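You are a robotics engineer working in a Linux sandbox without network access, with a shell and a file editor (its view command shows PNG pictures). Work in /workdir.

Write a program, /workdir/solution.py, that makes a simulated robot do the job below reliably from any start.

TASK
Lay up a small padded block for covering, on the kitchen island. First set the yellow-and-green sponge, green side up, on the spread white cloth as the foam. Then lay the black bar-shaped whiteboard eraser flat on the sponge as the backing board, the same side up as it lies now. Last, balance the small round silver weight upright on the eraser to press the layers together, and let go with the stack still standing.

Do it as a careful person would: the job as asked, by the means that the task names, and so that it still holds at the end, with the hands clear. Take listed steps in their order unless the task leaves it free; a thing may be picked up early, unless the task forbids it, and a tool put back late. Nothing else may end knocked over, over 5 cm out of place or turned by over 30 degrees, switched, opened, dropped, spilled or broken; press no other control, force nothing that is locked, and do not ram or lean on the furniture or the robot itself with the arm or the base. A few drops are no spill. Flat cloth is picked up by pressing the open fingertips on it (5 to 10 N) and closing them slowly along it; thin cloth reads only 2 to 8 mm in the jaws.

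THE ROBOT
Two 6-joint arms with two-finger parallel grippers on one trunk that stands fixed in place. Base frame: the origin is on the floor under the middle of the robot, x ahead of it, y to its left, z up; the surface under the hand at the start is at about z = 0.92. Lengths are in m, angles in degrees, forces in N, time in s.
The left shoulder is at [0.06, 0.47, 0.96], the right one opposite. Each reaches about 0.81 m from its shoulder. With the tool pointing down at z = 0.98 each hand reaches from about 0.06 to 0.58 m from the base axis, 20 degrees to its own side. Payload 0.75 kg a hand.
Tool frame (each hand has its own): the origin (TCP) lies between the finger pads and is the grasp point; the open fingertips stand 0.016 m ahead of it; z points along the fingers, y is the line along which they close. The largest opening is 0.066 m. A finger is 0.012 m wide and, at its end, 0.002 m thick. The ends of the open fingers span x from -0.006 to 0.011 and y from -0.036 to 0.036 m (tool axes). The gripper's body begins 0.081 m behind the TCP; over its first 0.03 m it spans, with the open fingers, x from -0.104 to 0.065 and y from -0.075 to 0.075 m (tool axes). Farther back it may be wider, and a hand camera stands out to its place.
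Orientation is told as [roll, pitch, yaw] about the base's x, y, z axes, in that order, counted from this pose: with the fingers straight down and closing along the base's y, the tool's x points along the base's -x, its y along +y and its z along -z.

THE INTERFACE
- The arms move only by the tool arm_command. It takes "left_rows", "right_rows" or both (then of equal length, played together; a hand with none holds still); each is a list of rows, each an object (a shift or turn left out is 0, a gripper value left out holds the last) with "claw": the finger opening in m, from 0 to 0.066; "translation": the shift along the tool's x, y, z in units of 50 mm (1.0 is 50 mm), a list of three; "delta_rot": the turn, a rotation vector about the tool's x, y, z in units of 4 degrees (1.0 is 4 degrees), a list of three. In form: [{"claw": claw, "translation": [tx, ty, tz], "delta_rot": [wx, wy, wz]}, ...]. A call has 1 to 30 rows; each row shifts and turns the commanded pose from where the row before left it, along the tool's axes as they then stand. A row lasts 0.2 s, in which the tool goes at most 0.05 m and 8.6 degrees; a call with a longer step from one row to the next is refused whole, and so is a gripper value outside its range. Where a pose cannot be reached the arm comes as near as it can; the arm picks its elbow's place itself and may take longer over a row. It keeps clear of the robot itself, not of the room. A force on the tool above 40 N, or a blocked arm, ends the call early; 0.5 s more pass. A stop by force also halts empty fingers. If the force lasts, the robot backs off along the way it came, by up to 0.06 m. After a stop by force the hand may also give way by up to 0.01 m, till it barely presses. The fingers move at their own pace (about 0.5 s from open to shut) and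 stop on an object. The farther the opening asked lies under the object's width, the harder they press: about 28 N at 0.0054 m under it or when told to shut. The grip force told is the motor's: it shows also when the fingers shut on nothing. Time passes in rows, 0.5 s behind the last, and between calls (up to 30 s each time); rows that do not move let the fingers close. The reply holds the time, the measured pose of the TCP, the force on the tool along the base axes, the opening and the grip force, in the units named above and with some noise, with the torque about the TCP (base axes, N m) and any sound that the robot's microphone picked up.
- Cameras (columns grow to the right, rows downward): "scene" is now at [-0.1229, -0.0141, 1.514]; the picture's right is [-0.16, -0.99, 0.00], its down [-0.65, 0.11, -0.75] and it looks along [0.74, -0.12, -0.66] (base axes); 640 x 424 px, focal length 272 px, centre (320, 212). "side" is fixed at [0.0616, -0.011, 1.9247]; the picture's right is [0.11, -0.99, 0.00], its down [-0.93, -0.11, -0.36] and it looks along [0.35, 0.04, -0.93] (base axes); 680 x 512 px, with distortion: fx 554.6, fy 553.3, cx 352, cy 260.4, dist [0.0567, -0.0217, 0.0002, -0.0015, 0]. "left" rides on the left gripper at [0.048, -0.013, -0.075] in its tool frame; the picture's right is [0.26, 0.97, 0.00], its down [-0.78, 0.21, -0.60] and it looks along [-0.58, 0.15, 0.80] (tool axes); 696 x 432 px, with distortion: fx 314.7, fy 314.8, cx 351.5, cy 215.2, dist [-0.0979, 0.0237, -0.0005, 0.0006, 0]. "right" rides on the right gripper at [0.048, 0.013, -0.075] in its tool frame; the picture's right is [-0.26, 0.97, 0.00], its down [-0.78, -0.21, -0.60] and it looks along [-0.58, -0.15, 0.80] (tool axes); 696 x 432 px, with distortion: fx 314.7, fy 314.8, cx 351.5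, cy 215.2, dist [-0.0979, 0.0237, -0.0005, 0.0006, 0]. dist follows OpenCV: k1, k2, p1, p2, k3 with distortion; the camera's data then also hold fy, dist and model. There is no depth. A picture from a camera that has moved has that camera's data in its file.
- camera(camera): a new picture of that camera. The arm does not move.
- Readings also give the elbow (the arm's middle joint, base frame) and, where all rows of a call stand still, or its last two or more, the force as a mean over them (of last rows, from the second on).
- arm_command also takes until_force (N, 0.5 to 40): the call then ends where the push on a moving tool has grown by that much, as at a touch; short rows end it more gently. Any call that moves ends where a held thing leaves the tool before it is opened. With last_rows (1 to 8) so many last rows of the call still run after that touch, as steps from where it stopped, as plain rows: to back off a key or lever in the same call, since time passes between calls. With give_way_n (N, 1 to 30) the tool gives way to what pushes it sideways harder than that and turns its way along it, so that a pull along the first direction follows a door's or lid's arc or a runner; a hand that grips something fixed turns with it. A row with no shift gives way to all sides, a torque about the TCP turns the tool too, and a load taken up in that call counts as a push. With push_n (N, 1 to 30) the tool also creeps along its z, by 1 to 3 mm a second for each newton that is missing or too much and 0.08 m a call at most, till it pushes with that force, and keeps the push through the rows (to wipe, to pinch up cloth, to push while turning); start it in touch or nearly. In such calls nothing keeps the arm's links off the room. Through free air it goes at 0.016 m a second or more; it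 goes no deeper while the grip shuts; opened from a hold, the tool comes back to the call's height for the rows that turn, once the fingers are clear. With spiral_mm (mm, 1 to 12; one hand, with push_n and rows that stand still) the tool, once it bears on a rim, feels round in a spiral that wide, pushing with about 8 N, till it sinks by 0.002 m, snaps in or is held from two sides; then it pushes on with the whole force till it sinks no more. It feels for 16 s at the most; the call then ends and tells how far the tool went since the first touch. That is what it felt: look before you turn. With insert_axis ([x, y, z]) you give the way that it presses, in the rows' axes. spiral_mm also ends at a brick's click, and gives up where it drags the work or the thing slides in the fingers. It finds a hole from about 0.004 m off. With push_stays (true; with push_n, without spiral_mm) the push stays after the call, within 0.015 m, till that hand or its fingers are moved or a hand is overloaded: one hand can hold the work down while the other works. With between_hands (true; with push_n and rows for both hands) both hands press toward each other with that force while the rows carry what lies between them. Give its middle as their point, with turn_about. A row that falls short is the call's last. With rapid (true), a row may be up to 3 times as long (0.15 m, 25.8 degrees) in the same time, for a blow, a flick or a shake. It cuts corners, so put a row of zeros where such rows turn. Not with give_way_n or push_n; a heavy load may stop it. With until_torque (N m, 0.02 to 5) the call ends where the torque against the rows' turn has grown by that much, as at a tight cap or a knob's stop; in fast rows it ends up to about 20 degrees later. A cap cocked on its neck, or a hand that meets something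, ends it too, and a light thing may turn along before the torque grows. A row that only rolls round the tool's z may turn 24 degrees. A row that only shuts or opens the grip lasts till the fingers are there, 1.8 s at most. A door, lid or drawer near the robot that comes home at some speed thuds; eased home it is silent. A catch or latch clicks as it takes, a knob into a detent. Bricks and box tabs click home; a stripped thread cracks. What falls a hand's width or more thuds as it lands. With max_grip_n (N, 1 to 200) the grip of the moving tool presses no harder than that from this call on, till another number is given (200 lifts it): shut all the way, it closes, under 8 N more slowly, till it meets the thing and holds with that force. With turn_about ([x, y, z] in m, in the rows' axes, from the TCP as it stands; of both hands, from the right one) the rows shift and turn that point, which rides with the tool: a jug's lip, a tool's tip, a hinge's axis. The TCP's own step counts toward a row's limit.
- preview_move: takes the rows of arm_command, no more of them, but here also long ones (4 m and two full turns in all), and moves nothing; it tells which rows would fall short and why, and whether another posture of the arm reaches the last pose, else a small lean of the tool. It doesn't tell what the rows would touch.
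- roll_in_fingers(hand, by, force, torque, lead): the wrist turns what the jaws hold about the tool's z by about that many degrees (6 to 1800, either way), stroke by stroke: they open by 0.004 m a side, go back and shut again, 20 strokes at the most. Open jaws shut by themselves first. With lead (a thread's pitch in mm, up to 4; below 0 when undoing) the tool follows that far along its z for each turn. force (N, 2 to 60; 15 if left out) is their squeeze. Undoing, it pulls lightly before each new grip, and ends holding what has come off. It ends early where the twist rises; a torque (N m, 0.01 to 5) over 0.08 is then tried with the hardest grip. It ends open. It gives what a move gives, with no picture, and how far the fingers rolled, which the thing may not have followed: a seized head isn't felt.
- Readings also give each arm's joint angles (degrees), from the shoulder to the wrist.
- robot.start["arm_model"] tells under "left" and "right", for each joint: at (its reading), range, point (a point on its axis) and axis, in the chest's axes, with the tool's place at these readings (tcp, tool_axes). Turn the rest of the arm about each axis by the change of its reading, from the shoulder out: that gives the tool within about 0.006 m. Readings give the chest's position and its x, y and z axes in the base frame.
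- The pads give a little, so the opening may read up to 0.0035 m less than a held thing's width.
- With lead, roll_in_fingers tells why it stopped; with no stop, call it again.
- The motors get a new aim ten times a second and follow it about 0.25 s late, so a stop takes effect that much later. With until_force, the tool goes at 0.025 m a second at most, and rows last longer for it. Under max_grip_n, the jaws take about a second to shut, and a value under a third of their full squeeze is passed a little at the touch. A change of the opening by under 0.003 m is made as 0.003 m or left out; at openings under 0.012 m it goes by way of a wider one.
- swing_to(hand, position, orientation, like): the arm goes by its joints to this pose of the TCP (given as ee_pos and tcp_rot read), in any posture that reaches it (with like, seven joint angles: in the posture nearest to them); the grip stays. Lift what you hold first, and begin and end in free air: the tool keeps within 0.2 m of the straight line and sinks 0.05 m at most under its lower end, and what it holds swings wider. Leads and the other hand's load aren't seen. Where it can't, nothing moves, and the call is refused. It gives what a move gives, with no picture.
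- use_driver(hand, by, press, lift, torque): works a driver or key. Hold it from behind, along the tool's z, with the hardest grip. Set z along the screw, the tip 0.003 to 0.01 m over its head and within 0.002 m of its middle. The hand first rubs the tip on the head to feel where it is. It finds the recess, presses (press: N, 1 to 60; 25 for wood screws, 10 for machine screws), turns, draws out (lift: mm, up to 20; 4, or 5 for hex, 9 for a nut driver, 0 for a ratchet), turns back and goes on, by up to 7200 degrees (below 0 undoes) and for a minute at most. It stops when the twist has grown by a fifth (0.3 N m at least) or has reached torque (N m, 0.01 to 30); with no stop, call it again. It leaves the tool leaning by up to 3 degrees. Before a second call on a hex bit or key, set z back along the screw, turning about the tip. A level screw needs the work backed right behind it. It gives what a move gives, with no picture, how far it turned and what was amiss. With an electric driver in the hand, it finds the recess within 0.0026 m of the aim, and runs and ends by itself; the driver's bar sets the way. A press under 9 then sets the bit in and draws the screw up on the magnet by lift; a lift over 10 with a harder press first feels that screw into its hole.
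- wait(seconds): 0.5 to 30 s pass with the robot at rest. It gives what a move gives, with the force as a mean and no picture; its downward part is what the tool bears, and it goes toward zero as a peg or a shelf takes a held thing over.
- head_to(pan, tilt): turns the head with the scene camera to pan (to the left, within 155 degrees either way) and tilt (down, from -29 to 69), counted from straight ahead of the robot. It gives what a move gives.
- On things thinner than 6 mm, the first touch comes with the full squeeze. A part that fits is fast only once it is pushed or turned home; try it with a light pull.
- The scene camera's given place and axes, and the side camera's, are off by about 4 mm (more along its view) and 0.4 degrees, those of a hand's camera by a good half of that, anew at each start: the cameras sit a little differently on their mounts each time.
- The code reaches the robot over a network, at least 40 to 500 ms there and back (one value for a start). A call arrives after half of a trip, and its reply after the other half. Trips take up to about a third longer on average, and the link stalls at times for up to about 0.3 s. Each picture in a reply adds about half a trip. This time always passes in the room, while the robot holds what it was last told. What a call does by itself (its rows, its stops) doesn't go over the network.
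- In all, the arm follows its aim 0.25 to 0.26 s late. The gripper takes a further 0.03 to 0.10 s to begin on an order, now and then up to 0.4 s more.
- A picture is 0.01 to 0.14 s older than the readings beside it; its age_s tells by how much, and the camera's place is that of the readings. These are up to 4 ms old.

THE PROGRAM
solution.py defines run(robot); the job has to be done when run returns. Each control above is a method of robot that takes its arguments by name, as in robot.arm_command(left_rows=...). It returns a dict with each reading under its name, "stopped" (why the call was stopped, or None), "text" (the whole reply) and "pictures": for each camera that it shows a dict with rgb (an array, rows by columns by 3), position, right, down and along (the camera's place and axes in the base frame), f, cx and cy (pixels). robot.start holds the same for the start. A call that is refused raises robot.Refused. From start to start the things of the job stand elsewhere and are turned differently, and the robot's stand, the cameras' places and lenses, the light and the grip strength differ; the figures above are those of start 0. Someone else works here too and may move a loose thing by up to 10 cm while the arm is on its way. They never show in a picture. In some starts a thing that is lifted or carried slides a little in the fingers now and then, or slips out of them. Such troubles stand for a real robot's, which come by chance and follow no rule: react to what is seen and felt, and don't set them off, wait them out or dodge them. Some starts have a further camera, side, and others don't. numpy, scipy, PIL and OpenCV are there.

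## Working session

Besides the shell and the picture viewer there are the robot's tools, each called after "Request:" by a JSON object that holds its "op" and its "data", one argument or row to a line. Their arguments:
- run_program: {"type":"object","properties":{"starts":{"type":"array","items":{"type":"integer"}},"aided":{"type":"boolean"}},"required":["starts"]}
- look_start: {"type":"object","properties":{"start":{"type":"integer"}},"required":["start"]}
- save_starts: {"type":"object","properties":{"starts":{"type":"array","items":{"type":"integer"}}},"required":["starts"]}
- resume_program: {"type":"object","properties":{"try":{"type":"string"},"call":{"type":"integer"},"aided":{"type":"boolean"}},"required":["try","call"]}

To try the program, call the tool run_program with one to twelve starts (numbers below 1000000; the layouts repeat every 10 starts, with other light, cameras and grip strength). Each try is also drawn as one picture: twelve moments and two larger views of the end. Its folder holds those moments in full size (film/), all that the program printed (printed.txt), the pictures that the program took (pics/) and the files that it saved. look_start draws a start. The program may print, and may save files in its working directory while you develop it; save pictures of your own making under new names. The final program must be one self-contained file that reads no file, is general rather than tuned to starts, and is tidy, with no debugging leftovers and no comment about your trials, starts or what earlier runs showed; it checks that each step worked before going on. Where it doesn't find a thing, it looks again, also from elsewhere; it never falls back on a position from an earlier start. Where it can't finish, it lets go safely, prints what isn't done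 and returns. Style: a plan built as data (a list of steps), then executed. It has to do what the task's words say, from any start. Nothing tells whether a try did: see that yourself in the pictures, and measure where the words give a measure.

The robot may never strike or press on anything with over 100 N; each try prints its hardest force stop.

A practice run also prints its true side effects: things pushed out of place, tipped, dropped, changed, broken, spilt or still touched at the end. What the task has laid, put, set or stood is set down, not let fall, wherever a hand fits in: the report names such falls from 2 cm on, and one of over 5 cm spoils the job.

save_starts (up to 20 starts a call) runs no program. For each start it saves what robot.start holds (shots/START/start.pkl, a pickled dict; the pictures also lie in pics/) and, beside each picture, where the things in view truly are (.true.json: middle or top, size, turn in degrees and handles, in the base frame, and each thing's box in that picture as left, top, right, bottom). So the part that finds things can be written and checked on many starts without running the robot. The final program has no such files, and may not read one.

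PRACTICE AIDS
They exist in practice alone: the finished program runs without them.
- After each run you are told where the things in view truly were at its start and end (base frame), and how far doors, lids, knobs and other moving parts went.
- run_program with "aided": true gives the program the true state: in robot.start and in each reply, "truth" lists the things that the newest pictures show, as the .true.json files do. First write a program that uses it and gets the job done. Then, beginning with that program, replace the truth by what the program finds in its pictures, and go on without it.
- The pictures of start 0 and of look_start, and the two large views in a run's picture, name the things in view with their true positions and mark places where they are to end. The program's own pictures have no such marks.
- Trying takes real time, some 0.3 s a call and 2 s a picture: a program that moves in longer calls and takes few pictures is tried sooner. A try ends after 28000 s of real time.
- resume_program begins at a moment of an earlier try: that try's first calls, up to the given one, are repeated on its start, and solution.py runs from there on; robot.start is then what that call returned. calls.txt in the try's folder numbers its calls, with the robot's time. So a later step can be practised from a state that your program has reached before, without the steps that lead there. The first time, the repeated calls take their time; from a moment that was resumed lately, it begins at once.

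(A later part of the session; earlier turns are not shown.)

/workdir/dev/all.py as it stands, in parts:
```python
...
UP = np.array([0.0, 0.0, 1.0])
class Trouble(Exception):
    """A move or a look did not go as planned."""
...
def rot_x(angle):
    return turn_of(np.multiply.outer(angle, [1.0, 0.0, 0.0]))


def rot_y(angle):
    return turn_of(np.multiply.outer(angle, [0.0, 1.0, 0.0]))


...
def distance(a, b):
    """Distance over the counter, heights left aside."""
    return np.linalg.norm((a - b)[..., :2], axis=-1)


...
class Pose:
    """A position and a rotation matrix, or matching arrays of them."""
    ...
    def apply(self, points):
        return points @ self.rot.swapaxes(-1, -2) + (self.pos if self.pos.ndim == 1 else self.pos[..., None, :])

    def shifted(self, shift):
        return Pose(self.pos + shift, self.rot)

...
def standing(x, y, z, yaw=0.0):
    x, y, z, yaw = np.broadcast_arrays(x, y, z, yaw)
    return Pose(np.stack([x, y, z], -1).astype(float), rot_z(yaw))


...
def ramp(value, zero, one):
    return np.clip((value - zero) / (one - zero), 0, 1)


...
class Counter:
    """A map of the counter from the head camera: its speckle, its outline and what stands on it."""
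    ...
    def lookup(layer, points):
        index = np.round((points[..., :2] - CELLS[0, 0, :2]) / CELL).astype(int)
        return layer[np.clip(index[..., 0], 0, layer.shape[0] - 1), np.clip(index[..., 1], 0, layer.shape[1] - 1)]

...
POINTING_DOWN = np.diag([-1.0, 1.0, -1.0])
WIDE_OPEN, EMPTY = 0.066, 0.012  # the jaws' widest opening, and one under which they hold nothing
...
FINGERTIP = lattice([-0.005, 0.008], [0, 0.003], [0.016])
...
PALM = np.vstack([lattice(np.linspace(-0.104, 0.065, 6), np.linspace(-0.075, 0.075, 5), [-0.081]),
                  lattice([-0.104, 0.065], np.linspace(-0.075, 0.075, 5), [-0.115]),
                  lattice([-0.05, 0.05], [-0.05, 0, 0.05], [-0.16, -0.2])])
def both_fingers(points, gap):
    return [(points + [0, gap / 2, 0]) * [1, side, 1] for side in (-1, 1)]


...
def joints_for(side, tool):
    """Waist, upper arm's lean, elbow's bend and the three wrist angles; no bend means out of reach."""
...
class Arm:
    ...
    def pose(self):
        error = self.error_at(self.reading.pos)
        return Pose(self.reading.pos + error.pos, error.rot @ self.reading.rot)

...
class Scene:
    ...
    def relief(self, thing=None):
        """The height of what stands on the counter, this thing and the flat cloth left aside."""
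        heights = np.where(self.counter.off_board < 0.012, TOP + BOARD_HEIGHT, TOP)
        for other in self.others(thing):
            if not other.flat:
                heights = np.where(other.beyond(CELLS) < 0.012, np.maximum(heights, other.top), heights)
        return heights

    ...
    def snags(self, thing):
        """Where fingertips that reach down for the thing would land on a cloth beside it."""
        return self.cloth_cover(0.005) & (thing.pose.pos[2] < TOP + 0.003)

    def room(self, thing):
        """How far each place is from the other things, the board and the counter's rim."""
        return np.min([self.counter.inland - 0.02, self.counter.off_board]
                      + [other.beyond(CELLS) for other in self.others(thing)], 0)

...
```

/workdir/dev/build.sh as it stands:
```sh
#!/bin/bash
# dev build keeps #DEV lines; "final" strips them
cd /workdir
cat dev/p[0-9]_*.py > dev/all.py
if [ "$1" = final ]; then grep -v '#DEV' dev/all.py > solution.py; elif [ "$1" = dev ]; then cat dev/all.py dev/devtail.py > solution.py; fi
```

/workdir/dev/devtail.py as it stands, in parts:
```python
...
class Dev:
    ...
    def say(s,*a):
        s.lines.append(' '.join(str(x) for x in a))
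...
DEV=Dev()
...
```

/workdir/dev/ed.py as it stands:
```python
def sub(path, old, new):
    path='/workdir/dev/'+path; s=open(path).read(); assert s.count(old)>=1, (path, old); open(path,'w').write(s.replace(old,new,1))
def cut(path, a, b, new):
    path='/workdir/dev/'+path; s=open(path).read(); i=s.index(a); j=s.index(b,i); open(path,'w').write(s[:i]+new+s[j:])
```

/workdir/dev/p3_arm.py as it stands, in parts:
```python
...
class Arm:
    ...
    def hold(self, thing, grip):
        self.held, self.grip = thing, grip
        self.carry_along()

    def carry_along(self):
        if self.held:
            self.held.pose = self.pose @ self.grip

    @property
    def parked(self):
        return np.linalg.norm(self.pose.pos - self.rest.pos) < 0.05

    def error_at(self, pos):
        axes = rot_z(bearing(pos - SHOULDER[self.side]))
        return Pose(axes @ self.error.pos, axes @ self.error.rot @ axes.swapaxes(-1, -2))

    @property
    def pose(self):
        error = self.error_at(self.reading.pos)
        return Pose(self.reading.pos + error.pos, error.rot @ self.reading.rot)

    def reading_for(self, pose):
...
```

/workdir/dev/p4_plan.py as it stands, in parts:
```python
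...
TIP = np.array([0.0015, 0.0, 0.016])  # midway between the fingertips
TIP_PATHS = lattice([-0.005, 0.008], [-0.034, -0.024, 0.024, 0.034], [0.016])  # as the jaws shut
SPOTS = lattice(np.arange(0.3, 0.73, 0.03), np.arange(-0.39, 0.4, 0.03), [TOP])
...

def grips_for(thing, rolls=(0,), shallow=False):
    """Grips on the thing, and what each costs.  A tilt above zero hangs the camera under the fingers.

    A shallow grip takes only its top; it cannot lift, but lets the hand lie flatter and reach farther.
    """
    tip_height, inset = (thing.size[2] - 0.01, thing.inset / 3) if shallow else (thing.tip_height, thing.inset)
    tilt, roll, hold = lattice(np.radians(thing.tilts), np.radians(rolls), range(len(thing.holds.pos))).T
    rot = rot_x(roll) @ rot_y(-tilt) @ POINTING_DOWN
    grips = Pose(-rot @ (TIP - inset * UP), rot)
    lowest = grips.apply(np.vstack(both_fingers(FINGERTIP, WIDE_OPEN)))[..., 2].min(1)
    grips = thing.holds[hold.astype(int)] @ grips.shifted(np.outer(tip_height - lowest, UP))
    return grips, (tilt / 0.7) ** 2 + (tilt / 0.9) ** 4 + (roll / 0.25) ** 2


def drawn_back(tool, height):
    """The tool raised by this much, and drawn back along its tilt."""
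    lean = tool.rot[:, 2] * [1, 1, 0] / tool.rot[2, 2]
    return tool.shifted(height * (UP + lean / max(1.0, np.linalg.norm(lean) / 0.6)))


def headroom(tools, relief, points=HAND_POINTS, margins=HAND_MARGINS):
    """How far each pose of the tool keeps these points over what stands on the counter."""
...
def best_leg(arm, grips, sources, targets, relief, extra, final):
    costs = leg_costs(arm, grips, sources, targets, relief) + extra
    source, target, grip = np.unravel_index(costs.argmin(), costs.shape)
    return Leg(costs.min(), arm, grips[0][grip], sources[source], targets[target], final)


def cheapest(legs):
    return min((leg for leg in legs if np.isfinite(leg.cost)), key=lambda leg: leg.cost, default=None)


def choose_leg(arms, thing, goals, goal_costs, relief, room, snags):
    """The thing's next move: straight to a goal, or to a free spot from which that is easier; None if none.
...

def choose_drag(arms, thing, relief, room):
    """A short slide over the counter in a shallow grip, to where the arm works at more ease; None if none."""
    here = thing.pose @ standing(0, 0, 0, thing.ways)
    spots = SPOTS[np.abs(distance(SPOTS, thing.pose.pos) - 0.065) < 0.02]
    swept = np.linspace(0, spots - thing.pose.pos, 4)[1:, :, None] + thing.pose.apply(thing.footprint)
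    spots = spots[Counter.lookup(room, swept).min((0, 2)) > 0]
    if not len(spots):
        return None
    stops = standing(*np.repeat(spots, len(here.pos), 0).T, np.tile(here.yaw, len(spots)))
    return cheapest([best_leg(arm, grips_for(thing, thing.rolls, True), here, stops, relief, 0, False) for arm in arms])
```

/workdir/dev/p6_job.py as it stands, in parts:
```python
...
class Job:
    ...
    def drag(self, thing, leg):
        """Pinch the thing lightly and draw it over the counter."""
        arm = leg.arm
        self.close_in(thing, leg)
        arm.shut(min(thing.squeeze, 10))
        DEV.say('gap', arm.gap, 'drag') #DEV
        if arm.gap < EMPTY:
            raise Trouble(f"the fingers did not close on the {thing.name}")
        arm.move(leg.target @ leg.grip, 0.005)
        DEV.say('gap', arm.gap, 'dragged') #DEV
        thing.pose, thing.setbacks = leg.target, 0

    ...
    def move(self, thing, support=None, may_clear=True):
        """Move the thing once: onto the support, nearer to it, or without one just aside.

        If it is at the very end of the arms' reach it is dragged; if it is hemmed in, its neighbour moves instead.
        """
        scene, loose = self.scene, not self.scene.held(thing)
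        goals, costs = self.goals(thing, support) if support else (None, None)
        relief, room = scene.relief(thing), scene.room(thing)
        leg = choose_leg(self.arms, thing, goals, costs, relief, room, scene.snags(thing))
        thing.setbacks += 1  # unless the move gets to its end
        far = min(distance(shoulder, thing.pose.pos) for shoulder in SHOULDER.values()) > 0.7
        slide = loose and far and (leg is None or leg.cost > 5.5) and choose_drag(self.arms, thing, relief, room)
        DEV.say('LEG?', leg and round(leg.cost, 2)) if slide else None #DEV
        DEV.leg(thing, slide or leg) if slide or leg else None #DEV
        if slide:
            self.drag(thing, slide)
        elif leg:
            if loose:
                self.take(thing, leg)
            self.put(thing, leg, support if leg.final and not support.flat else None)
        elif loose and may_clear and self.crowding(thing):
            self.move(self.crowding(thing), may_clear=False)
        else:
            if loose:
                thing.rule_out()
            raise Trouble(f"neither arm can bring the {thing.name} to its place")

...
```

```bash
cd /workdir/dev; mkdir -p old/v4; cp p[0-9]_*.py old/v4/; cat ed.py; python - <<'E'
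from ed import *
cut('p4_plan.py','def grips_for(','def drawn_back(','''def grips_for(thing, rolls=(0,), shallow=False):
    """Grips on the thing, and what each costs.  A tilt above zero hangs the camera under the fingers.

    A shallow grip keeps the fingertips up, clear of a cloth; it cannot lift, but lets the hand lie
    flatter and reach farther.
    """
    tilts, shortfalls = ([*thing.tilts, 62.5], (0, 0.35, 0.7)) if shallow else (thing.tilts, (0,))
    tilt, roll, hold, short = np.array([*itertools.product(tilts, rolls, range(len(thing.holds.pos)), shortfalls)]).T
    tilt, roll = np.radians([tilt, roll])
    rot = rot_x(roll) @ rot_y(-tilt) @ POINTING_DOWN
    grips = Pose(-(rot @ (TIP - np.outer(thing.inset * (1 - short), UP))[..., None])[..., 0], rot)
    lowest = grips.apply(np.vstack(both_fingers(FINGERTIP, WIDE_OPEN)))[..., 2].min(1)
    rise = thing.tip_height - lowest
    costs = (tilt / 0.7) ** 2 + (tilt / 0.9) ** 4 + (roll / 0.25) ** 2
    if shallow:
        rise = np.maximum(0.01 - lowest, 0.0065 - grips.apply(PALM)[..., 2].min(1))
        costs += 4 * short + 8 * ramp(rise + lowest, 0.01, 0.02)
    return thing.holds[hold.astype(int)] @ grips.shifted(np.outer(rise, UP)), costs


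''')
cut('p4_plan.py','def choose_drag(','# -----' if False else '    return cheapest([best_leg(arm, grips_for(thing, thing.rolls, True)','''def choose_drag(arms, thing, relief, room):
    """A short slide over the counter in a shallow grip, to where the arm works at more ease; None if none."""
    here = thing.pose @ standing(0, 0, 0, thing.ways)
    spots = SPOTS[np.abs(distance(SPOTS, thing.pose.pos) - 0.065) < 0.02]
    swept = np.linspace(0, spots - thing.pose.pos, 3)[1:, :, None] + thing.pose.apply(thing.footprint)
    space = Counter.lookup(room, swept).min(2)
    free = space.min(0) > 0
    if not free.any():
        return None
    stops = standing(*np.repeat(spots[free], len(here.pos), 0).T, np.tile(here.yaw, free.sum()))
    costs = np.repeat(2 * ramp(space[-1, free], 0.04, 0), len(here.pos))[:, None]
''')
sub('p4_plan.py','''    return cheapest([best_leg(arm, grips_for(thing, thing.rolls, True), here, stops, relief, 0, False) for arm in arms])''',
'''    grips = grips_for(thing, thing.rolls, shallow=True)
    return cheapest([best_leg(arm, grips, here, stops, relief, costs, False) for arm in arms])''')
sub('p6_job.py','''        if arm.gap < EMPTY:
            raise Trouble(f"the fingers did not close on the {thing.name}")
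        arm.move(leg.target @ leg.grip, 0.005)
''','''        for _ in range(4):  # with the elbow all but straight, the joints' friction can stop the arm
            if arm.gap < 0.75 * thing.gaps[0]:
                raise Trouble(f"the fingers have no hold on the {thing.name}")
            if np.degrees(joints_for(arm.side, arm.reading)[2]) < 30:
                with contextlib.suppress(Trouble):
                    arm.move(leg.target @ leg.grip, 0.003)
        arm.move(leg.target @ leg.grip, 0.005)
''')
sub('p6_job.py','''        If it is at the very end of the arms' reach it is dragged; if it is hemmed in, its neighbour moves instead.
''','''        It is dragged if it is at the very end of the arms' reach, or if fingertips that reach down to
        its foot would land on the cloth.  If it is hemmed in, its neighbour moves instead.
''')
sub('p6_job.py','''        relief, room = scene.relief(thing), scene.room(thing)
        leg = choose_leg(self.arms, thing, goals, costs, relief, room, scene.snags(thing))
''','''        relief, room, snags = scene.relief(thing), scene.room(thing), scene.snags(thing)
        leg = choose_leg(self.arms, thing, goals, costs, relief, room, snags)
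''')
sub('p6_job.py','''        slide = loose and far and (leg is None or leg.cost > 5.5) and choose_drag(self.arms, thing, relief, room)
''','''        strained = far and (leg is None or leg.cost > 5.5)
        snagged = leg and thing.sink and Counter.lookup(snags, (leg.source @ leg.grip).apply(TIP_PATHS)).any()
        slide = loose and (strained or snagged) and choose_drag(self.arms, thing, relief, room)
''')
E
sed -n '/^def choose_drag/,$p' p4_plan.py; ./build.sh dev; grep -n '' ../runs/053_start152/calls.txt | sed -n '48,66p'
```

```text
def sub(path, old, new):
    path='/workdir/dev/'+path; s=open(path).read(); assert s.count(old)>=1, (path, old); open(path,'w').write(s.replace(old,new,1))
def cut(path, a, b, new):
    path='/workdir/dev/'+path; s=open(path).read(); i=s.index(a); j=s.index(b,i); open(path,'w').write(s[:i]+new+s[j:])
def choose_drag(arms, thing, relief, room):
    """A short slide over the counter in a shallow grip, to where the arm works at more ease; None if none."""
    here = thing.pose @ standing(0, 0, 0, thing.ways)
    spots = SPOTS[np.abs(distance(SPOTS, thing.pose.pos) - 0.065) < 0.02]
    swept = np.linspace(0, spots - thing.pose.pos, 3)[1:, :, None] + thing.pose.apply(thing.footprint)
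    space = Counter.lookup(room, swept).min(2)
    free = space.min(0) > 0
    if not free.any():
        return None
    stops = standing(*np.repeat(spots[free], len(here.pos), 0).T, np.tile(here.yaw, free.sum()))
    costs = np.repeat(2 * ramp(space[-1, free], 0.04, 0), len(here.pos))[:, None]
    grips = grips_for(thing, thing.rolls, shallow=True)
    return cheapest([best_leg(arm, grips, here, stops, relief, costs, False) for arm in arms])

48:48 103.5 s camera
49:49 110.2 s arm_command
50:50 110.5 s camera
51:51 112.8 s arm_command
52:52 113.1 s camera
53:53 116.3 s arm_command
54:54 116.5 s camera
55:55 120.5 s arm_command
56:56 122.5 s arm_command
57:57 124.1 s arm_command
58:58 127.0 s arm_command
59:59 133.1 s arm_command
60:60 133.4 s camera
61:61 140.2 s arm_command
62:62 140.5 s camera
63:63 142.6 s arm_command
64:64 142.9 s camera
65:65 145.9 s arm_command
66:66 146.2 s camera
```

```bash
cd /workdir/dev; python - <<'E'
from ed import *
cut('p6_job.py','        for _ in range(4):  # with the elbow',"        DEV.say('gap', arm.gap, 'dragged')",'''        for tries_left in (3, 2, 1, 0):
            if arm.gap < 0.75 * thing.gaps[0]:
                raise Trouble(f"the fingers have no hold on the {thing.name}")
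            try:
                arm.move(leg.target @ leg.grip, 0.004)
                break
            except Trouble:
                if not (tries_left and arm.stretched):
                    raise
''')
sub('p3_arm.py','''    def error_at(self, pos):''','''    @property
    def stretched(self):
        """Whether the elbow is so straight that the joints' friction may read as a force that stops the arm."""
        return joints_for(self.side, self.reading)[2] < np.radians(35)

    def error_at(self, pos):''')
E
./build.sh dev; cd ..; python -c "import solution"
```

```text
(no output)
```

Request:
{"op": "resume_program", "data": {
  "try": "053_start156",
  "call": 91,
  "aided": true
}}

```text
start 156: the program ran to its end; ended at 257 s after 40 calls; force stops 0; side effects: none; picture: runs/054_start156/film.png
truly, at the start (base frame, m): sponge middle [0.604, -0.29, 0.936]; dish cloth middle [0.523, -0.082, 0.923], its own corners [[0.41, 0.007, 0.924], [0.431, -0.189, 0.923], [0.629, -0.168, 0.923], [0.607, 0.028, 0.923]], 100% lying open; whiteboard eraser middle [0.303, -0.203, 0.933], turned 148.0 degrees; napkin weight middle [0.621, 0.067, 0.933], turned 21.0 degrees; butcher block board middle [0.511, -0.645, 0.932], turned -90.0 degrees; squeezed lime wedge middle [0.551, -0.64, 0.952], turned 10.0 degrees; squeezed lime wedge middle [0.551, -0.52, 0.952], turned -90.0 degrees; squeezed lime wedge middle [0.581, -0.58, 0.952], turned -40.0 degrees
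truly, at the end (base frame, m): sponge middle [0.564, -0.12, 0.941]; dish cloth middle [0.558, -0.119, 0.923], its own corners [[0.471, -0.006, 0.924], [0.443, -0.201, 0.923], [0.64, -0.229, 0.923], [0.667, -0.033, 0.923]], 100% lying open; whiteboard eraser middle [0.568, -0.117, 0.97], turned 43.0 degrees; napkin weight middle [0.57, -0.115, 0.996], turned -16.0 degrees; butcher block board middle [0.511, -0.645, 0.932], turned -90.0 degrees; squeezed lime wedge middle [0.551, -0.64, 0.952], turned 10.0 degrees; squeezed lime wedge middle [0.551, -0.52, 0.952], turned -90.0 degrees; squeezed lime wedge middle [0.581, -0.58, 0.952], turned -40.0 degrees
Done: the stack stands, and the hands are clear.
```

Request:
{"op": "resume_program", "data": {
  "try": "053_start152",
  "call": 48,
  "aided": true
}}

```text
start 152: the program ran to its end; ended at 258 s after 74 calls; force stops 2, the hardest at 40 N; side effects: none; picture: runs/055_start152/film.png
truly, at the start (base frame, m): sponge middle [0.692, -0.238, 0.936]; dish cloth middle [0.523, -0.082, 0.923], its own corners [[0.41, 0.007, 0.924], [0.431, -0.189, 0.923], [0.629, -0.168, 0.923], [0.607, 0.028, 0.923]], 100% lying open; whiteboard eraser middle [0.41, -0.315, 0.933], turned -113.0 degrees; napkin weight middle [0.685, 0.109, 0.933], turned -160.0 degrees; squeezed lime wedge middle [0.647, -0.52, 0.952], turned -90.0 degrees
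truly, at the end (base frame, m): sponge middle [0.531, -0.084, 0.941]; dish cloth middle [0.523, -0.082, 0.923], its own corners [[0.41, 0.007, 0.924], [0.431, -0.189, 0.923], [0.629, -0.168, 0.923], [0.607, 0.028, 0.923]], 100% lying open; whiteboard eraser middle [0.533, -0.083, 0.97], turned -125.0 degrees; napkin weight middle [0.534, -0.082, 0.996], turned 171.0 degrees; butcher block board middle [0.607, -0.645, 0.932], turned -90.0 degrees; squeezed lime wedge middle [0.647, -0.64, 0.952], turned 10.0 degrees; squeezed lime wedge middle [0.647, -0.52, 0.952], turned -90.0 degrees; squeezed lime wedge middle [0.677, -0.58, 0.952], turned -40.0 degrees
Looking again: the left arm was stopped: stopped in row 17 (left hand): the held thing left the tool; the commanded pose is now the measured one
Done: the stack stands, and the hands are clear.
```

```bash
cd /workdir; cut -c1-170 runs/054_start156/dev.txt | sed -n '1,45p'; echo; cut -c1-170 runs/055_start152/dev.txt | sed -n '1,70p'
```

```text
#1 head 0
   search cloth (0.94, 0.65, 0.83) [ 573.  -119.1  920. ] 81 dt [15.  -0.1] 0.78
   search sponge (0.91, 0.79, 0.37) [ 577.4 -120.5  925. ] 45 dt [13.4 -0.5] 0.34
   search eraser (1.0, 0.97, 1.0) [ 580.3 -115.   955.9] 42 dt [14.3  3. ] 0.92
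   search weight (0.91, 0.6) [507.  -5. 920.] 0 dt [4. 3.] 0.96
LEG? 2.62
LEG weight shift left cost 1.08 yaw/roll/tilt [  2.1   0.  -35. ] -> [ -0.9   0.  -35. ] to [480.  60. 920.]
#2 left reg (157, 160) err [4.2 5.4 0.4] [ 1.  -0.1  1. ] bend 54 gap 0.0655
   confirm weight (0.93, 0.97, 1.0) [512.5  -6.7 920.3] -45 dt [9.5 1.3] 
#3 left reg (102, 103) err [4.4 5.4 0.1] [ 1.  -0.   0.9] bend 51 gap 0.0655
   confirm weight (0.67, 0.91, 1.0) [512.5  -6.7 920.1] -45 dt [9.5 1.3] 
   miss [-1.5  0.1 -0.9] 0.3
#4 left reg (50, 51) err [ 4.4  5.5 -0.3] [1.  0.1 1. ] bend 46 gap 0.0655
   confirm weight (0.49, 0.72, 1.0) None dt None 
   lingers 0.72 1.0
   miss [1.5 1.3 0.7] 0.2
gap 0.0375 drag
gap 0.0375 dragged
#5 head 0
   search cloth (0.98, 0.92, 0.57) [ 572.7 -119.2  920. ] 82 dt [14.7 -0.2] 0.78
   confirm sponge (0.8, 1.0, 0.15) [ 575.5 -121.6  925. ] 44 dt [11.5 -1.6] 
   confirm eraser (1.0, 0.97, 1.0) [ 580.5 -114.9  955.9] 42 dt [14.5  3.1] 
   confirm weight (0.79, 0.7) [480.  60. 920.] -45 dt [14. -2.] 
LEG weight stack right cost 1.57 yaw/roll/tilt [ 10.4   0.  -40. ] -> [ 10.2   0.  -40. ] to [ 580.3 -115.   981.9]
#6 right reg (164, 166) err [ 3.8 -7.7 -1.3] [ 2.1  1.3 -1.5] bend 52 gap 0.0658
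   confirm weight (0.92, 0.95, 1.0) [472.4  64.  920.2] 60 dt [6.4 2. ] 
#7 right reg (126, 126) err [ 3.7 -7.5 -1.6] [ 2.2  1.3 -1.5] bend 53 gap 0.0658
   confirm weight (0.85, 0.88, 1.0) [472.3  64.  920.4] 60 dt [6.3 2. ] 
   miss [ 0.7 -2.8  4.4] 1.1
#8 right reg (38, 38) err [ 4.  -7.2 -2. ] [ 2.2  1.3 -1.4] bend 49 gap 0.0658
   confirm weight (0.85, 0.88, 1.0) None dt None 
   search weight (0.85, 0.88, 1.0) None dt None 0.4
   lingers 0.68 1.0
   miss [-0.1 -0.5  0.2] 0.5
gap 0.0386 26.0 offset [ 0.2 -1.1 -0.2] after [ 0.3 -2.6 -0.4]
#9 right reg (65, 65) err [ 3.5 -7.6 -2.1] [ 2.2  1.3 -1.5] bend 50 gap 0.0395
#10 right reg (194, 208) err [ 8.3 -7.5 -0.6] [ 2.1  1.2 -1.4] bend 54 gap 0.0384
   confirm eraser (1.0, 0.98, 0.57) [ 577.3 -116.9  956.1] 45 dt [11.3  1.1] 
   miss [ 4.3 -1.9 25.2] 0.0
#11 right reg (176, 186) err [ 8.4 -7.5 -1. ] [ 2.1  1.3 -1.3] bend 58 gap 0.0384
   confirm eraser (0.81, 0.96, 0.59) [ 579.1 -113.9  956.1] 47 dt [13.1  4.1] 
   miss [-0.7 -0.7 12.9] 0.0
#12 right reg (165, 175) err [ 8.3 -7.  -0.7] [ 2.1  1.4 -1.3] bend 60 gap 0.0384
   confirm eraser (0.95, 0.99, 0.47) [ 578.3 -114.8  956.3] 45 dt [10.3  2.2] 
   miss [1.2 0.4 5.9] 0.0

#1 head 0
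   search cloth (0.85, 0.79, 0.72) [524.1 -84.  919.9] 7 dt [ 1.1 -2. ] 0.73
   search sponge (0.73, 0.95, 0.28) [530.6 -87.8 925. ] 58 dt [-0.4 -3.8] 0.32
   search eraser (0.96, 0.99, 0.91) [567.1 -89.  924.9] 55 dt [34.1 -6. ] 0.94
   search eraser (1.0, 0.98, 1.0) [529.4 -85.1 955.9] 54 dt [-3.6 -2.1] 0.91
   search weight (0.89, 0.5) [753. 127. 920.] 0 dt [-19.  -2.] 0.99
LEG? None
LEG weight shift left cost 10.15 yaw/roll/tilt [ -4.8   0.  -62.5] -> [  1.5   0.  -62.5] to [690.  90. 920.]
#2 left reg (214, 220) err [-3.7 -1.5 -5.6] [-1.2  2.2 -0.4] bend 41 gap 0.0659
   confirm weight (0.6, 0.83, 1.0) [761.6 125.  919.8] -30 dt [-10.4  -4. ] 
#3 left reg (176, 198) err [-3.3 -0.9 -6. ] [-1.2  2.3 -0.4] bend 29 gap 0.0659
   confirm weight (0.6, 0.83, 1.0) None dt None 
   search weight (0.6, 0.83, 1.0) None dt None 0.57
   lingers 0.68 1.0
   miss [-1.3 -0.  -0.8] 0.6
#4 left reg (134, 184) err [-6.1 -1.1 -5.6] [-1.1  2.3 -0.5] bend 11 gap 0.0659
   confirm weight (0.6, 0.83, 1.0) None dt None 
   search weight (0.6, 0.83, 1.0) None dt None 0.48
   lingers 0.5 1.0
   miss [-0.9  0.1  0.8] 0.4
gap 0.0386 drag
STOPPED stopped in row 7 (left hand): the force on the tool passed its limit at 40 N (the readings are from after the stop); the commanded pose is now the measured one
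STOPPED stopped in row 17 (left hand): the held thing left the tool; the commanded pose is now the measured one
PRINT Looking again: the left arm was stopped: stopped in row 17 (left hand): the held thing left the tool; the commanded pose is now the measured one
#5 head 0
   search cloth (0.84, 0.91, 0.59) [524.3 -83.9 919.9] 7 dt [ 1.3 -1.9] 0.7
   confirm sponge (0.83, 1.0, 0.15) [529.9 -88.6 924.9] 57 dt [-1.1 -4.6] 
   confirm eraser (1.0, 0.99, 1.0) [529.5 -85.1 955.9] 54 dt [-3.5 -2.1] 
   confirm weight (0.0, 1.0) None dt None 
   search weight (0.85, 0.6) [723.  94. 920.] 0 dt [-18.  -3.] 0.9
LEG? None
LEG weight shift left cost 6.24 yaw/roll/tilt [ -0.6   0.  -60. ] -> [-16.8   0.  -60. ] to [660.  90. 920.]
#6 left reg (210, 220) err [-3.2  0.5 -6.1] [-1.2  2.4  0. ] bend 41 gap 0.0659
   confirm weight (0.72, 0.8, 1.0) [732.   92.9 919.7] -30 dt [-9.  -4.1] 
#7 left reg (181, 201) err [-3.7  0.4 -5.8] [-1.2  2.4 -0.1] bend 31 gap 0.0659
   confirm weight (0.72, 0.8, 1.0) None dt None 
   search weight (0.72, 0.8, 1.0) None dt None 0.58
   lingers 0.67 1.0
   miss [-0.6  0.5  3.7] 0.3
#8 left reg (140, 166) err [-4.7 -0.2 -5.6] [-1.1  2.4 -0.1] bend 18 gap 0.0659
   confirm weight (0.72, 0.8, 1.0) None dt None 
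   search weight (0.72, 0.8, 1.0) None dt None 0.42
   search weight (0.72, 0.8, 1.0) None dt None 0.42
   lingers 0.5 1.0
   miss [0.3 0.5 0.7] 0.3
gap 0.0363 drag
STOPPED stopped in row 6 (left hand): the force on the tool passed its limit at 40 N (the readings are from after the stop); the commanded pose is now the measured one
gap 0.0312 dragged
#9 head 0
   search cloth (0.84, 0.91, 0.59) [524.3 -83.9 919.9] 7 dt [ 1.3 -1.9] 0.7
   confirm sponge (0.83, 1.0, 0.15) [529.9 -88.7 924.9] 57 dt [-1.1 -4.7] 
   confirm eraser (1.0, 0.99, 1.0) [529.4 -85.1 955.9] 54 dt [-3.6 -2.1] 
   confirm weight (0.89, 0.45) [660.  90. 920.] -45 dt [-14.  -2.] 
LEG weight shift left cost 5.07 yaw/roll/tilt [  3.   0. -45.] -> [ 19.2   0.  -45. ] to [360.  60. 920.]
#10 left reg (217, 220) err [-3.8  0.3 -5.7] [-1.4  2.4 -0. ] bend 48 gap 0.0659
   confirm weight (0.74, 0.86, 1.0) [664.9  88.6 919.8] -30 dt [-9.1 -3.4] 
#11 left reg (210, 220) err [-4.1  0.4 -5.2] [-1.3  2.5 -0.1] bend 39 gap 0.0659
   confirm weight (0.81, 0.76, 1.0) [665.4  88.6 919.8] -30 dt [-8.6 -3.4] 
   miss [ 0.4 -0.1  6.2] 0.3
#12 left reg (31, 34) err [-4.4  0.6 -5. ] [-1.4  2.4 -0. ] bend 32 gap 0.0659
   confirm weight (0.81, 0.76, 1.0) None dt None 
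   lingers 0.7 1.0
   miss [ 1.5 -0.1  2.4] 0.4
gap 0.0386 25.9 offset [ 1.5 -1.   1.8] after [ 1.3 -1.1  0.7]
#13 left reg (54, 54) err [-4.7  0.6 -5.3] [-1.3  2.3  0.3] bend 36 gap 0.0386
#14 left reg (128, 129) err [-2.1 11.  -3.7] [-0.1  2.   2.2] bend 99 gap 0.0386
   miss [ 5.9 10.9 16.8] 0.0
#15 left reg (66, 66) err [-1.7 11.9 -2.9] [0.1 1.8 2.3] bend 101 gap 0.0386
   miss [ 1.3 -0.2 -1.4] 0.0
#16 left reg (37, 37) err [-1.7 11.8 -2.7] [0.1 1.8 2.2] bend 101 gap 0.0655
```

```bash
cd /workdir; dev/build.sh final; awk 'length>120{print FILENAME": "FNR": "length}' solution.py; grep -c DEV solution.py; python -m pyflakes solution.py 2>/dev/null; python -c "import solution"; wc -l solution.py; cp solution.py dev/cand_v3.py
```

```text
0
1445 solution.py
```

Request:
{"op": "run_program", "data": {
  "starts": [157,158,159,160,161,162,163,164,165,166,167,168],
  "aided": false
}}

```text
start 157: the program ran to its end; ended at 153 s after 88 calls; force stops 0; side effects: none; picture: runs/056_start157/film.png
truly, at the start (base frame, m): sponge middle [0.496, -0.306, 0.936]; dish cloth middle [0.523, -0.082, 0.923], its own corners [[0.41, 0.007, 0.924], [0.431, -0.189, 0.923], [0.629, -0.168, 0.923], [0.607, 0.028, 0.923]], 100% lying open; whiteboard eraser middle [0.337, -0.159, 0.933], turned 25.0 degrees; napkin weight middle [0.47, 0.133, 0.933], turned -18.0 degrees; squeezed lime wedge middle [0.464, -0.52, 0.952], turned -90.0 degrees
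truly, at the end (base frame, m): sponge middle [0.529, -0.083, 0.941]; dish cloth middle [0.522, -0.08, 0.923], its own corners [[0.409, 0.009, 0.924], [0.43, -0.187, 0.923], [0.628, -0.167, 0.923], [0.607, 0.029, 0.923]], 100% lying open; whiteboard eraser middle [0.53, -0.081, 0.97], turned 55.0 degrees; napkin weight middle [0.533, -0.08, 0.996], turned -53.0 degrees; butcher block board middle [0.424, -0.645, 0.932], turned -90.0 degrees; squeezed lime wedge middle [0.464, -0.64, 0.952], turned 10.0 degrees; squeezed lime wedge middle [0.464, -0.52, 0.952], turned -90.0 degrees; squeezed lime wedge middle [0.494, -0.58, 0.952], turned -40.0 degrees
Done: the stack stands, and the hands are clear.

start 158: the program ran to its end; ended at 178 s after 88 calls; force stops 0; side effects: none; picture: runs/056_start158/film.png
truly, at the start (base frame, m): sponge middle [0.659, -0.318, 0.936]; dish cloth middle [0.523, -0.082, 0.923], its own corners [[0.41, 0.007, 0.924], [0.431, -0.189, 0.923], [0.629, -0.168, 0.923], [0.607, 0.028, 0.923]], 100% lying open; whiteboard eraser middle [0.36, -0.333, 0.933], turned 86.0 degrees; napkin weight middle [0.538, 0.102, 0.933], turned -80.0 degrees; squeezed lime wedge middle [0.666, -0.52, 0.952], turned -90.0 degrees; butcher block board middle [0.626, -0.645, 0.932], turned -90.0 degrees; squeezed lime wedge middle [0.696, -0.58, 0.952], turned -40.0 degrees; squeezed lime wedge middle [0.666, -0.64, 0.952], turned 10.0 degrees
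truly, at the end (base frame, m): sponge middle [0.526, -0.077, 0.941]; dish cloth middle [0.522, -0.081, 0.923], its own corners [[0.41, 0.009, 0.924], [0.431, -0.187, 0.923], [0.628, -0.167, 0.923], [0.608, 0.029, 0.923]], 100% lying open; whiteboard eraser middle [0.528, -0.077, 0.97], turned 23.0 degrees; napkin weight middle [0.531, -0.075, 0.996], turned -113.0 degrees; butcher block board middle [0.626, -0.645, 0.932], turned -90.0 degrees; squeezed lime wedge middle [0.666, -0.64, 0.952], turned 10.0 degrees; squeezed lime wedge middle [0.666, -0.52, 0.952], turned -90.0 degrees
Done: the stack stands, and the hands are clear.

start 159: the program ran to its end; ended at 118 s after 64 calls; force stops 0; side effects: none; picture: runs/056_start159/film.png
truly, at the start (base frame, m): sponge middle [0.46, -0.014, 0.936]; dish cloth middle [0.573, 0.168, 0.923], its own corners [[0.46, 0.257, 0.924], [0.482, 0.061, 0.923], [0.679, 0.082, 0.923], [0.657, 0.278, 0.923]], 100% lying open; whiteboard eraser middle [0.333, -0.071, 0.933], turned 121.0 degrees; napkin weight middle [0.392, 0.202, 0.933], turned -61.0 degrees; squeezed lime wedge middle [0.481, -0.27, 0.952], turned -90.0 degrees; squeezed lime wedge middle [0.511, -0.33, 0.952], turned -40.0 degrees; butcher block board middle [0.441, -0.395, 0.932], turned -90.0 degrees; squeezed lime wedge middle [0.481, -0.39, 0.952], turned 10.0 degrees
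truly, at the end (base frame, m): sponge middle [0.58, 0.167, 0.941]; dish cloth middle [0.573, 0.168, 0.923], its own corners [[0.46, 0.257, 0.924], [0.482, 0.061, 0.923], [0.679, 0.082, 0.923], [0.657, 0.278, 0.923]], 100% lying open; whiteboard eraser middle [0.583, 0.166, 0.97], turned 148.0 degrees; napkin weight middle [0.585, 0.165, 0.996], turned -49.0 degrees; butcher block board middle [0.441, -0.395, 0.932], turned -90.0 degrees; squeezed lime wedge middle [0.481, -0.39, 0.952], turned 10.0 degrees; squeezed lime wedge middle [0.511, -0.33, 0.952], turned -40.0 degrees; squeezed lime wedge middle [0.481, -0.27, 0.952], turned -90.0 degrees
Done: the stack stands, and the hands are clear.

start 160: the program ran to its end; ended at 150 s after 82 calls; force stops 0; side effects: none; picture: runs/056_start160/film.png
truly, at the start (base frame, m): sponge middle [0.491, -0.319, 0.936]; dish cloth middle [0.523, -0.132, 0.923], its own corners [[0.41, -0.043, 0.924], [0.431, -0.239, 0.923], [0.629, -0.218, 0.923], [0.607, -0.022, 0.923]], 100% lying open; whiteboard eraser middle [0.37, -0.307, 0.933], turned -72.0 degrees; napkin weight middle [0.588, 0.063, 0.933], turned -139.0 degrees; squeezed lime wedge middle [0.537, -0.57, 0.952], turned -90.0 degrees; squeezed lime wedge middle [0.567, -0.63, 0.952], turned -40.0 degrees
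truly, at the end (base frame, m): sponge middle [0.531, -0.137, 0.941]; dish cloth middle [0.525, -0.132, 0.923], its own corners [[0.411, -0.045, 0.924], [0.438, -0.239, 0.923], [0.634, -0.215, 0.923], [0.607, -0.02, 0.923]], 100% lying open; whiteboard eraser middle [0.536, -0.136, 0.97], turned 20.0 degrees; napkin weight middle [0.538, -0.134, 0.996], turned -179.0 degrees; butcher block board middle [0.497, -0.695, 0.932], turned -90.0 degrees; squeezed lime wedge middle [0.537, -0.57, 0.952], turned -90.0 degrees; squeezed lime wedge middle [0.537, -0.69, 0.952], turned 10.0 degrees; squeezed lime wedge middle [0.567, -0.63, 0.952], turned -40.0 degrees
Done: the stack stands, and the hands are clear.

start 161: the program ran to its end; ended at 167 s after 89 calls; force stops 0; side effects: none; picture: runs/056_start161/film.png
truly, at the start (base frame, m): sponge middle [0.493, -0.069, 0.936]; dish cloth middle [0.573, 0.168, 0.923], its own corners [[0.46, 0.257, 0.924], [0.482, 0.061, 0.923], [0.679, 0.082, 0.923], [0.657, 0.278, 0.923]], 100% lying open; whiteboard eraser middle [0.366, 0.072, 0.933], turned -163.0 degrees; napkin weight middle [0.412, 0.244, 0.933], turned 11.0 degrees; squeezed lime wedge middle [0.477, -0.27, 0.952], turned -90.0 degrees; squeezed lime wedge middle [0.507, -0.33, 0.952], turned -40.0 degrees; butcher block board middle [0.437, -0.395, 0.932], turned -90.0 degrees; squeezed lime wedge middle [0.477, -0.39, 0.952], turned 10.0 degrees
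truly, at the end (base frame, m): sponge middle [0.577, 0.168, 0.941]; dish cloth middle [0.572, 0.17, 0.923], its own corners [[0.459, 0.258, 0.924], [0.481, 0.063, 0.923], [0.679, 0.085, 0.923], [0.656, 0.281, 0.923]], 100% lying open; whiteboard eraser middle [0.579, 0.164, 0.97], turned 165.0 degrees; napkin weight middle [0.581, 0.165, 0.996], turned 11.0 degrees; butcher block board middle [0.437, -0.395, 0.932], turned -90.0 degrees; squeezed lime wedge middle [0.477, -0.39, 0.952], turned 10.0 degrees; squeezed lime wedge middle [0.507, -0.33, 0.952], turned -40.0 degrees; squeezed lime wedge middle [0.477, -0.27, 0.952], turned -90.0 degrees
Done: the stack stands, and the hands are clear.

start 162: the program ran to its end; ended at 258 s after 122 calls; force stops 0; side effects: none; picture: runs/056_start162/film.png
truly, at the start (base frame, m): sponge middle [0.692, -0.238, 0.936]; dish cloth middle [0.523, -0.082, 0.923], its own corners [[0.41, 0.007, 0.924], [0.431, -0.189, 0.923], [0.629, -0.168, 0.923], [0.607, 0.028, 0.923]], 100% lying open; whiteboard eraser middle [0.41, -0.315, 0.933], turned -113.0 degrees; napkin weight middle [0.685, 0.109, 0.933], turned -160.0 degrees
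truly, at the end (base frame, m): sponge middle [0.53, -0.086, 0.941]; dish cloth middle [0.522, -0.083, 0.923], its own corners [[0.41, 0.006, 0.924], [0.431, -0.189, 0.923], [0.628, -0.169, 0.923], [0.607, 0.027, 0.923]], 100% lying open; whiteboard eraser middle [0.532, -0.083, 0.97], turned -126.0 degrees; napkin weight middle [0.534, -0.081, 0.996], turned 152.0 degrees; butcher block board middle [0.607, -0.645, 0.932], turned -90.0 degrees; squeezed lime wedge middle [0.647, -0.64, 0.952], turned 10.0 degrees; squeezed lime wedge middle [0.647, -0.52, 0.952], turned -90.0 degrees; squeezed lime wedge middle [0.677, -0.58, 0.952], turned -40.0 degrees
Looking again: the sponge has been moved
Looking again: the sponge has been moved
Done: the stack stands, and the hands are clear.

start 163: the program ran to its end; ended at 161 s after 82 calls; force stops 0; side effects: none; picture: runs/056_start163/film.png
truly, at the start (base frame, m): sponge middle [0.629, -0.312, 0.936]; dish cloth middle [0.523, -0.082, 0.923], its own corners [[0.41, 0.007, 0.924], [0.431, -0.189, 0.923], [0.629, -0.168, 0.923], [0.607, 0.028, 0.923]], 100% lying open; whiteboard eraser middle [0.503, -0.324, 0.933], turned -147.0 degrees; napkin weight middle [0.526, 0.094, 0.933], turned -55.0 degrees
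truly, at the end (base frame, m): sponge middle [0.528, -0.08, 0.941]; dish cloth middle [0.524, -0.081, 0.923], its own corners [[0.41, 0.007, 0.924], [0.433, -0.188, 0.923], [0.631, -0.166, 0.923], [0.607, 0.03, 0.923]], 100% lying open; whiteboard eraser middle [0.53, -0.079, 0.97], turned -156.0 degrees; napkin weight middle [0.531, -0.078, 0.996], turned -91.0 degrees; butcher block board middle [0.633, -0.645, 0.932], turned -90.0 degrees; squeezed lime wedge middle [0.673, -0.64, 0.952], turned 10.0 degrees
Done: the stack stands, and the hands are clear.

start 164: the program ran to its end; ended at 210 s after 105 calls; force stops 0; side effects: none; picture: runs/056_start164/film.png
truly, at the start (base frame, m): sponge middle [0.645, -0.267, 0.936]; dish cloth middle [0.523, -0.082, 0.923], its own corners [[0.41, 0.007, 0.924], [0.431, -0.189, 0.923], [0.629, -0.168, 0.923], [0.607, 0.028, 0.923]], 100% lying open; whiteboard eraser middle [0.514, -0.249, 0.933], turned 118.0 degrees; napkin weight middle [0.669, 0.148, 0.933], turned 73.0 degrees; butcher block board middle [0.593, -0.645, 0.932], turned -90.0 degrees; squeezed lime wedge middle [0.633, -0.64, 0.952], turned 10.0 degrees
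truly, at the end (base frame, m): sponge middle [0.53, -0.083, 0.941]; dish cloth middle [0.523, -0.082, 0.923], its own corners [[0.41, 0.007, 0.924], [0.431, -0.189, 0.923], [0.629, -0.168, 0.923], [0.607, 0.028, 0.923]], 100% lying open; whiteboard eraser middle [0.531, -0.081, 0.97], turned 56.0 degrees; napkin weight middle [0.536, -0.077, 0.996], turned 34.0 degrees; butcher block board middle [0.593, -0.645, 0.932], turned -90.0 degrees; squeezed lime wedge middle [0.633, -0.64, 0.952], turned 10.0 degrees; squeezed lime wedge middle [0.633, -0.52, 0.952], turned -90.0 degrees; squeezed lime wedge middle [0.663, -0.58, 0.952], turned -40.0 degrees
Looking again: the weight has been moved
Looking again: the left arm was stopped: stopped in row 15 (left hand): the held thing left the tool; the commanded pose is now the measured one
Done: the stack stands, and the hands are clear.

start 165: the program ran to its end; ended at 177 s after 99 calls; force stops 0; side effects: none; picture: runs/056_start165/film.png
truly, at the start (base frame, m): sponge middle [0.486, -0.102, 0.936]; dish cloth middle [0.523, 0.118, 0.923], its own corners [[0.41, 0.207, 0.924], [0.431, 0.011, 0.923], [0.629, 0.032, 0.923], [0.607, 0.228, 0.923]], 100% lying open; whiteboard eraser middle [0.334, -0.087, 0.933], turned -107.0 degrees; napkin weight middle [0.373, 0.166, 0.933], turned -56.0 degrees; butcher block board middle [0.402, -0.445, 0.932], turned -90.0 degrees; squeezed lime wedge middle [0.442, -0.44, 0.952], turned 10.0 degrees; squeezed lime wedge middle [0.472, -0.38, 0.952], turned -40.0 degrees; squeezed lime wedge middle [0.442, -0.32, 0.952], turned -90.0 degrees
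truly, at the end (base frame, m): sponge middle [0.528, 0.118, 0.941]; dish cloth middle [0.53, 0.117, 0.923], its own corners [[0.418, 0.207, 0.924], [0.437, 0.011, 0.923], [0.635, 0.03, 0.923], [0.616, 0.226, 0.923]], 100% lying open; whiteboard eraser middle [0.529, 0.118, 0.969], turned -40.0 degrees; napkin weight middle [0.529, 0.117, 0.996], turned -49.0 degrees; butcher block board middle [0.402, -0.445, 0.932], turned -90.0 degrees; squeezed lime wedge middle [0.442, -0.44, 0.952], turned 10.0 degrees; squeezed lime wedge middle [0.472, -0.38, 0.952], turned -40.0 degrees; squeezed lime wedge middle [0.442, -0.32, 0.952], turned -90.0 degrees
truly, parts that move: island top drawer slides from 0 (shut) to 450 (open) mm: 0 at the start, 0 to 0 on the way, 0 at the end
Looking again: the eraser has slid in the fingers
Done: the stack stands, and the hands are clear.

start 166: the program ran to its end; ended at 178 s after 95 calls; force stops 0; side effects: none; picture: runs/056_start166/film.png
truly, at the start (base frame, m): sponge middle [0.604, -0.29, 0.936]; dish cloth middle [0.523, -0.082, 0.923], its own corners [[0.41, 0.007, 0.924], [0.431, -0.189, 0.923], [0.629, -0.168, 0.923], [0.607, 0.028, 0.923]], 100% lying open; whiteboard eraser middle [0.303, -0.203, 0.933], turned 148.0 degrees; napkin weight middle [0.621, 0.067, 0.933], turned 21.0 degrees; butcher block board middle [0.511, -0.645, 0.932], turned -90.0 degrees; squeezed lime wedge middle [0.551, -0.64, 0.952], turned 10.0 degrees; squeezed lime wedge middle [0.581, -0.58, 0.952], turned -40.0 degrees; squeezed lime wedge middle [0.551, -0.52, 0.952], turned -90.0 degrees
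truly, at the end (base frame, m): sponge middle [0.529, -0.084, 0.941]; dish cloth middle [0.522, -0.082, 0.923], its own corners [[0.409, 0.006, 0.924], [0.432, -0.189, 0.923], [0.629, -0.168, 0.923], [0.606, 0.028, 0.923]], 100% lying open; whiteboard eraser middle [0.53, -0.085, 0.97], turned 55.0 degrees; napkin weight middle [0.532, -0.083, 0.996], turned -15.0 degrees; butcher block board middle [0.511, -0.645, 0.932], turned -90.0 degrees; squeezed lime wedge middle [0.551, -0.64, 0.952], turned 10.0 degrees; squeezed lime wedge middle [0.551, -0.52, 0.952], turned -90.0 degrees; squeezed lime wedge middle [0.581, -0.58, 0.952], turned -40.0 degrees
Done: the stack stands, and the hands are clear.

start 167: the program ran to its end; ended at 181 s after 89 calls; force stops 0; side effects: none; picture: runs/056_start167/film.png
truly, at the start (base frame, m): sponge middle [0.496, -0.306, 0.936]; dish cloth middle [0.523, -0.082, 0.923], its own corners [[0.41, 0.007, 0.924], [0.431, -0.189, 0.923], [0.629, -0.168, 0.923], [0.607, 0.028, 0.923]], 100% lying open; whiteboard eraser middle [0.337, -0.159, 0.933], turned 25.0 degrees; napkin weight middle [0.47, 0.133, 0.933], turned -18.0 degrees; squeezed lime wedge middle [0.464, -0.52, 0.952], turned -90.0 degrees; squeezed lime wedge middle [0.494, -0.58, 0.952], turned -40.0 degrees; squeezed lime wedge middle [0.464, -0.64, 0.952], turned 10.0 degrees; butcher block board middle [0.424, -0.645, 0.932], turned -90.0 degrees
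truly, at the end (base frame, m): sponge middle [0.528, -0.083, 0.941]; dish cloth middle [0.526, -0.084, 0.923], its own corners [[0.411, 0.001, 0.924], [0.44, -0.192, 0.923], [0.636, -0.166, 0.923], [0.605, 0.028, 0.923]], 100% lying open; whiteboard eraser middle [0.532, -0.081, 0.97], turned 24.0 degrees; napkin weight middle [0.533, -0.079, 0.996], turned -55.0 degrees; butcher block board middle [0.424, -0.645, 0.932], turned -90.0 degrees; squeezed lime wedge middle [0.464, -0.64, 0.952], turned 10.0 degrees; squeezed lime wedge middle [0.464, -0.52, 0.952], turned -90.0 degrees; squeezed lime wedge middle [0.494, -0.58, 0.952], turned -40.0 degrees
Done: the stack stands, and the hands are clear.

start 168: the program ran to its end; ended at 200 s after 101 calls; force stops 0; side effects: none; picture: runs/056_start168/film.png
truly, at the start (base frame, m): sponge middle [0.659, -0.318, 0.936]; dish cloth middle [0.523, -0.082, 0.923], its own corners [[0.41, 0.007, 0.924], [0.431, -0.189, 0.923], [0.629, -0.168, 0.923], [0.607, 0.028, 0.923]], 100% lying open; whiteboard eraser middle [0.36, -0.333, 0.933], turned 86.0 degrees; napkin weight middle [0.538, 0.102, 0.933], turned -80.0 degrees
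truly, at the end (base frame, m): sponge middle [0.482, -0.177, 0.941]; dish cloth middle [0.478, -0.177, 0.923], its own corners [[0.402, -0.055, 0.924], [0.357, -0.247, 0.923], [0.55, -0.294, 0.923], [0.595, -0.102, 0.923]], 100% lying open; whiteboard eraser middle [0.484, -0.177, 0.97], turned 8.0 degrees; napkin weight middle [0.487, -0.176, 0.996], turned -117.0 degrees; butcher block board middle [0.626, -0.645, 0.932], turned -90.0 degrees; squeezed lime wedge middle [0.666, -0.64, 0.952], turned 10.0 degrees; squeezed lime wedge middle [0.666, -0.52, 0.952], turned -90.0 degrees
Looking again: the sponge is not where it was
Done: the stack stands, and the hands are clear.
```

```bash
cd /workdir; cp solution.py dev/good_v3.py; mkdir -p dev/old/v5; cp dev/p[0-9]_*.py dev/old/v5/; ls runs/056_start164 runs/056_start164/film; ls runs/056_start164/pics | head -50 | tr '\n' ' '
```

```text
runs/056_start164:
calls.txt
film
film.png
pics
printed.txt
solution.py

runs/056_start164/film:
00_0s.png
01_15s.png
02_32s.png
03_49s.png
04_62s.png
05_83s.png
06_103s.png
07_117s.png
08_137s.png
09_165s.png
10_196s.png
11_210s.png
000_left.json 000_left.png 000_right.json 000_right.png 000_scene.json 000_scene.png 000_side.json 000_side.png 005_scene.json 005_scene.png 008_right.json 008_right.png 010_right.json 010_right.png 013_right.json 013_right.png 017_right.json 017_right.png 020_right.json 020_right.png 024_right.json 024_right.png 028_right.json 028_right.png 031_scene.json 031_scene.png 035_right.json 035_right.png 038_right.json 038_right.png 040_right.json 040_right.png 042_right.json 042_right.png 046_right.json 046_right.png 049_right.json 049_right.png 051_right.json 051_right.png 053_right.json 053_right.png 057_right.json 057_right.png 060_scene.json 060_scene.png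 063_left.json 063_left.png 066_scene.json 066_scene.png 
```

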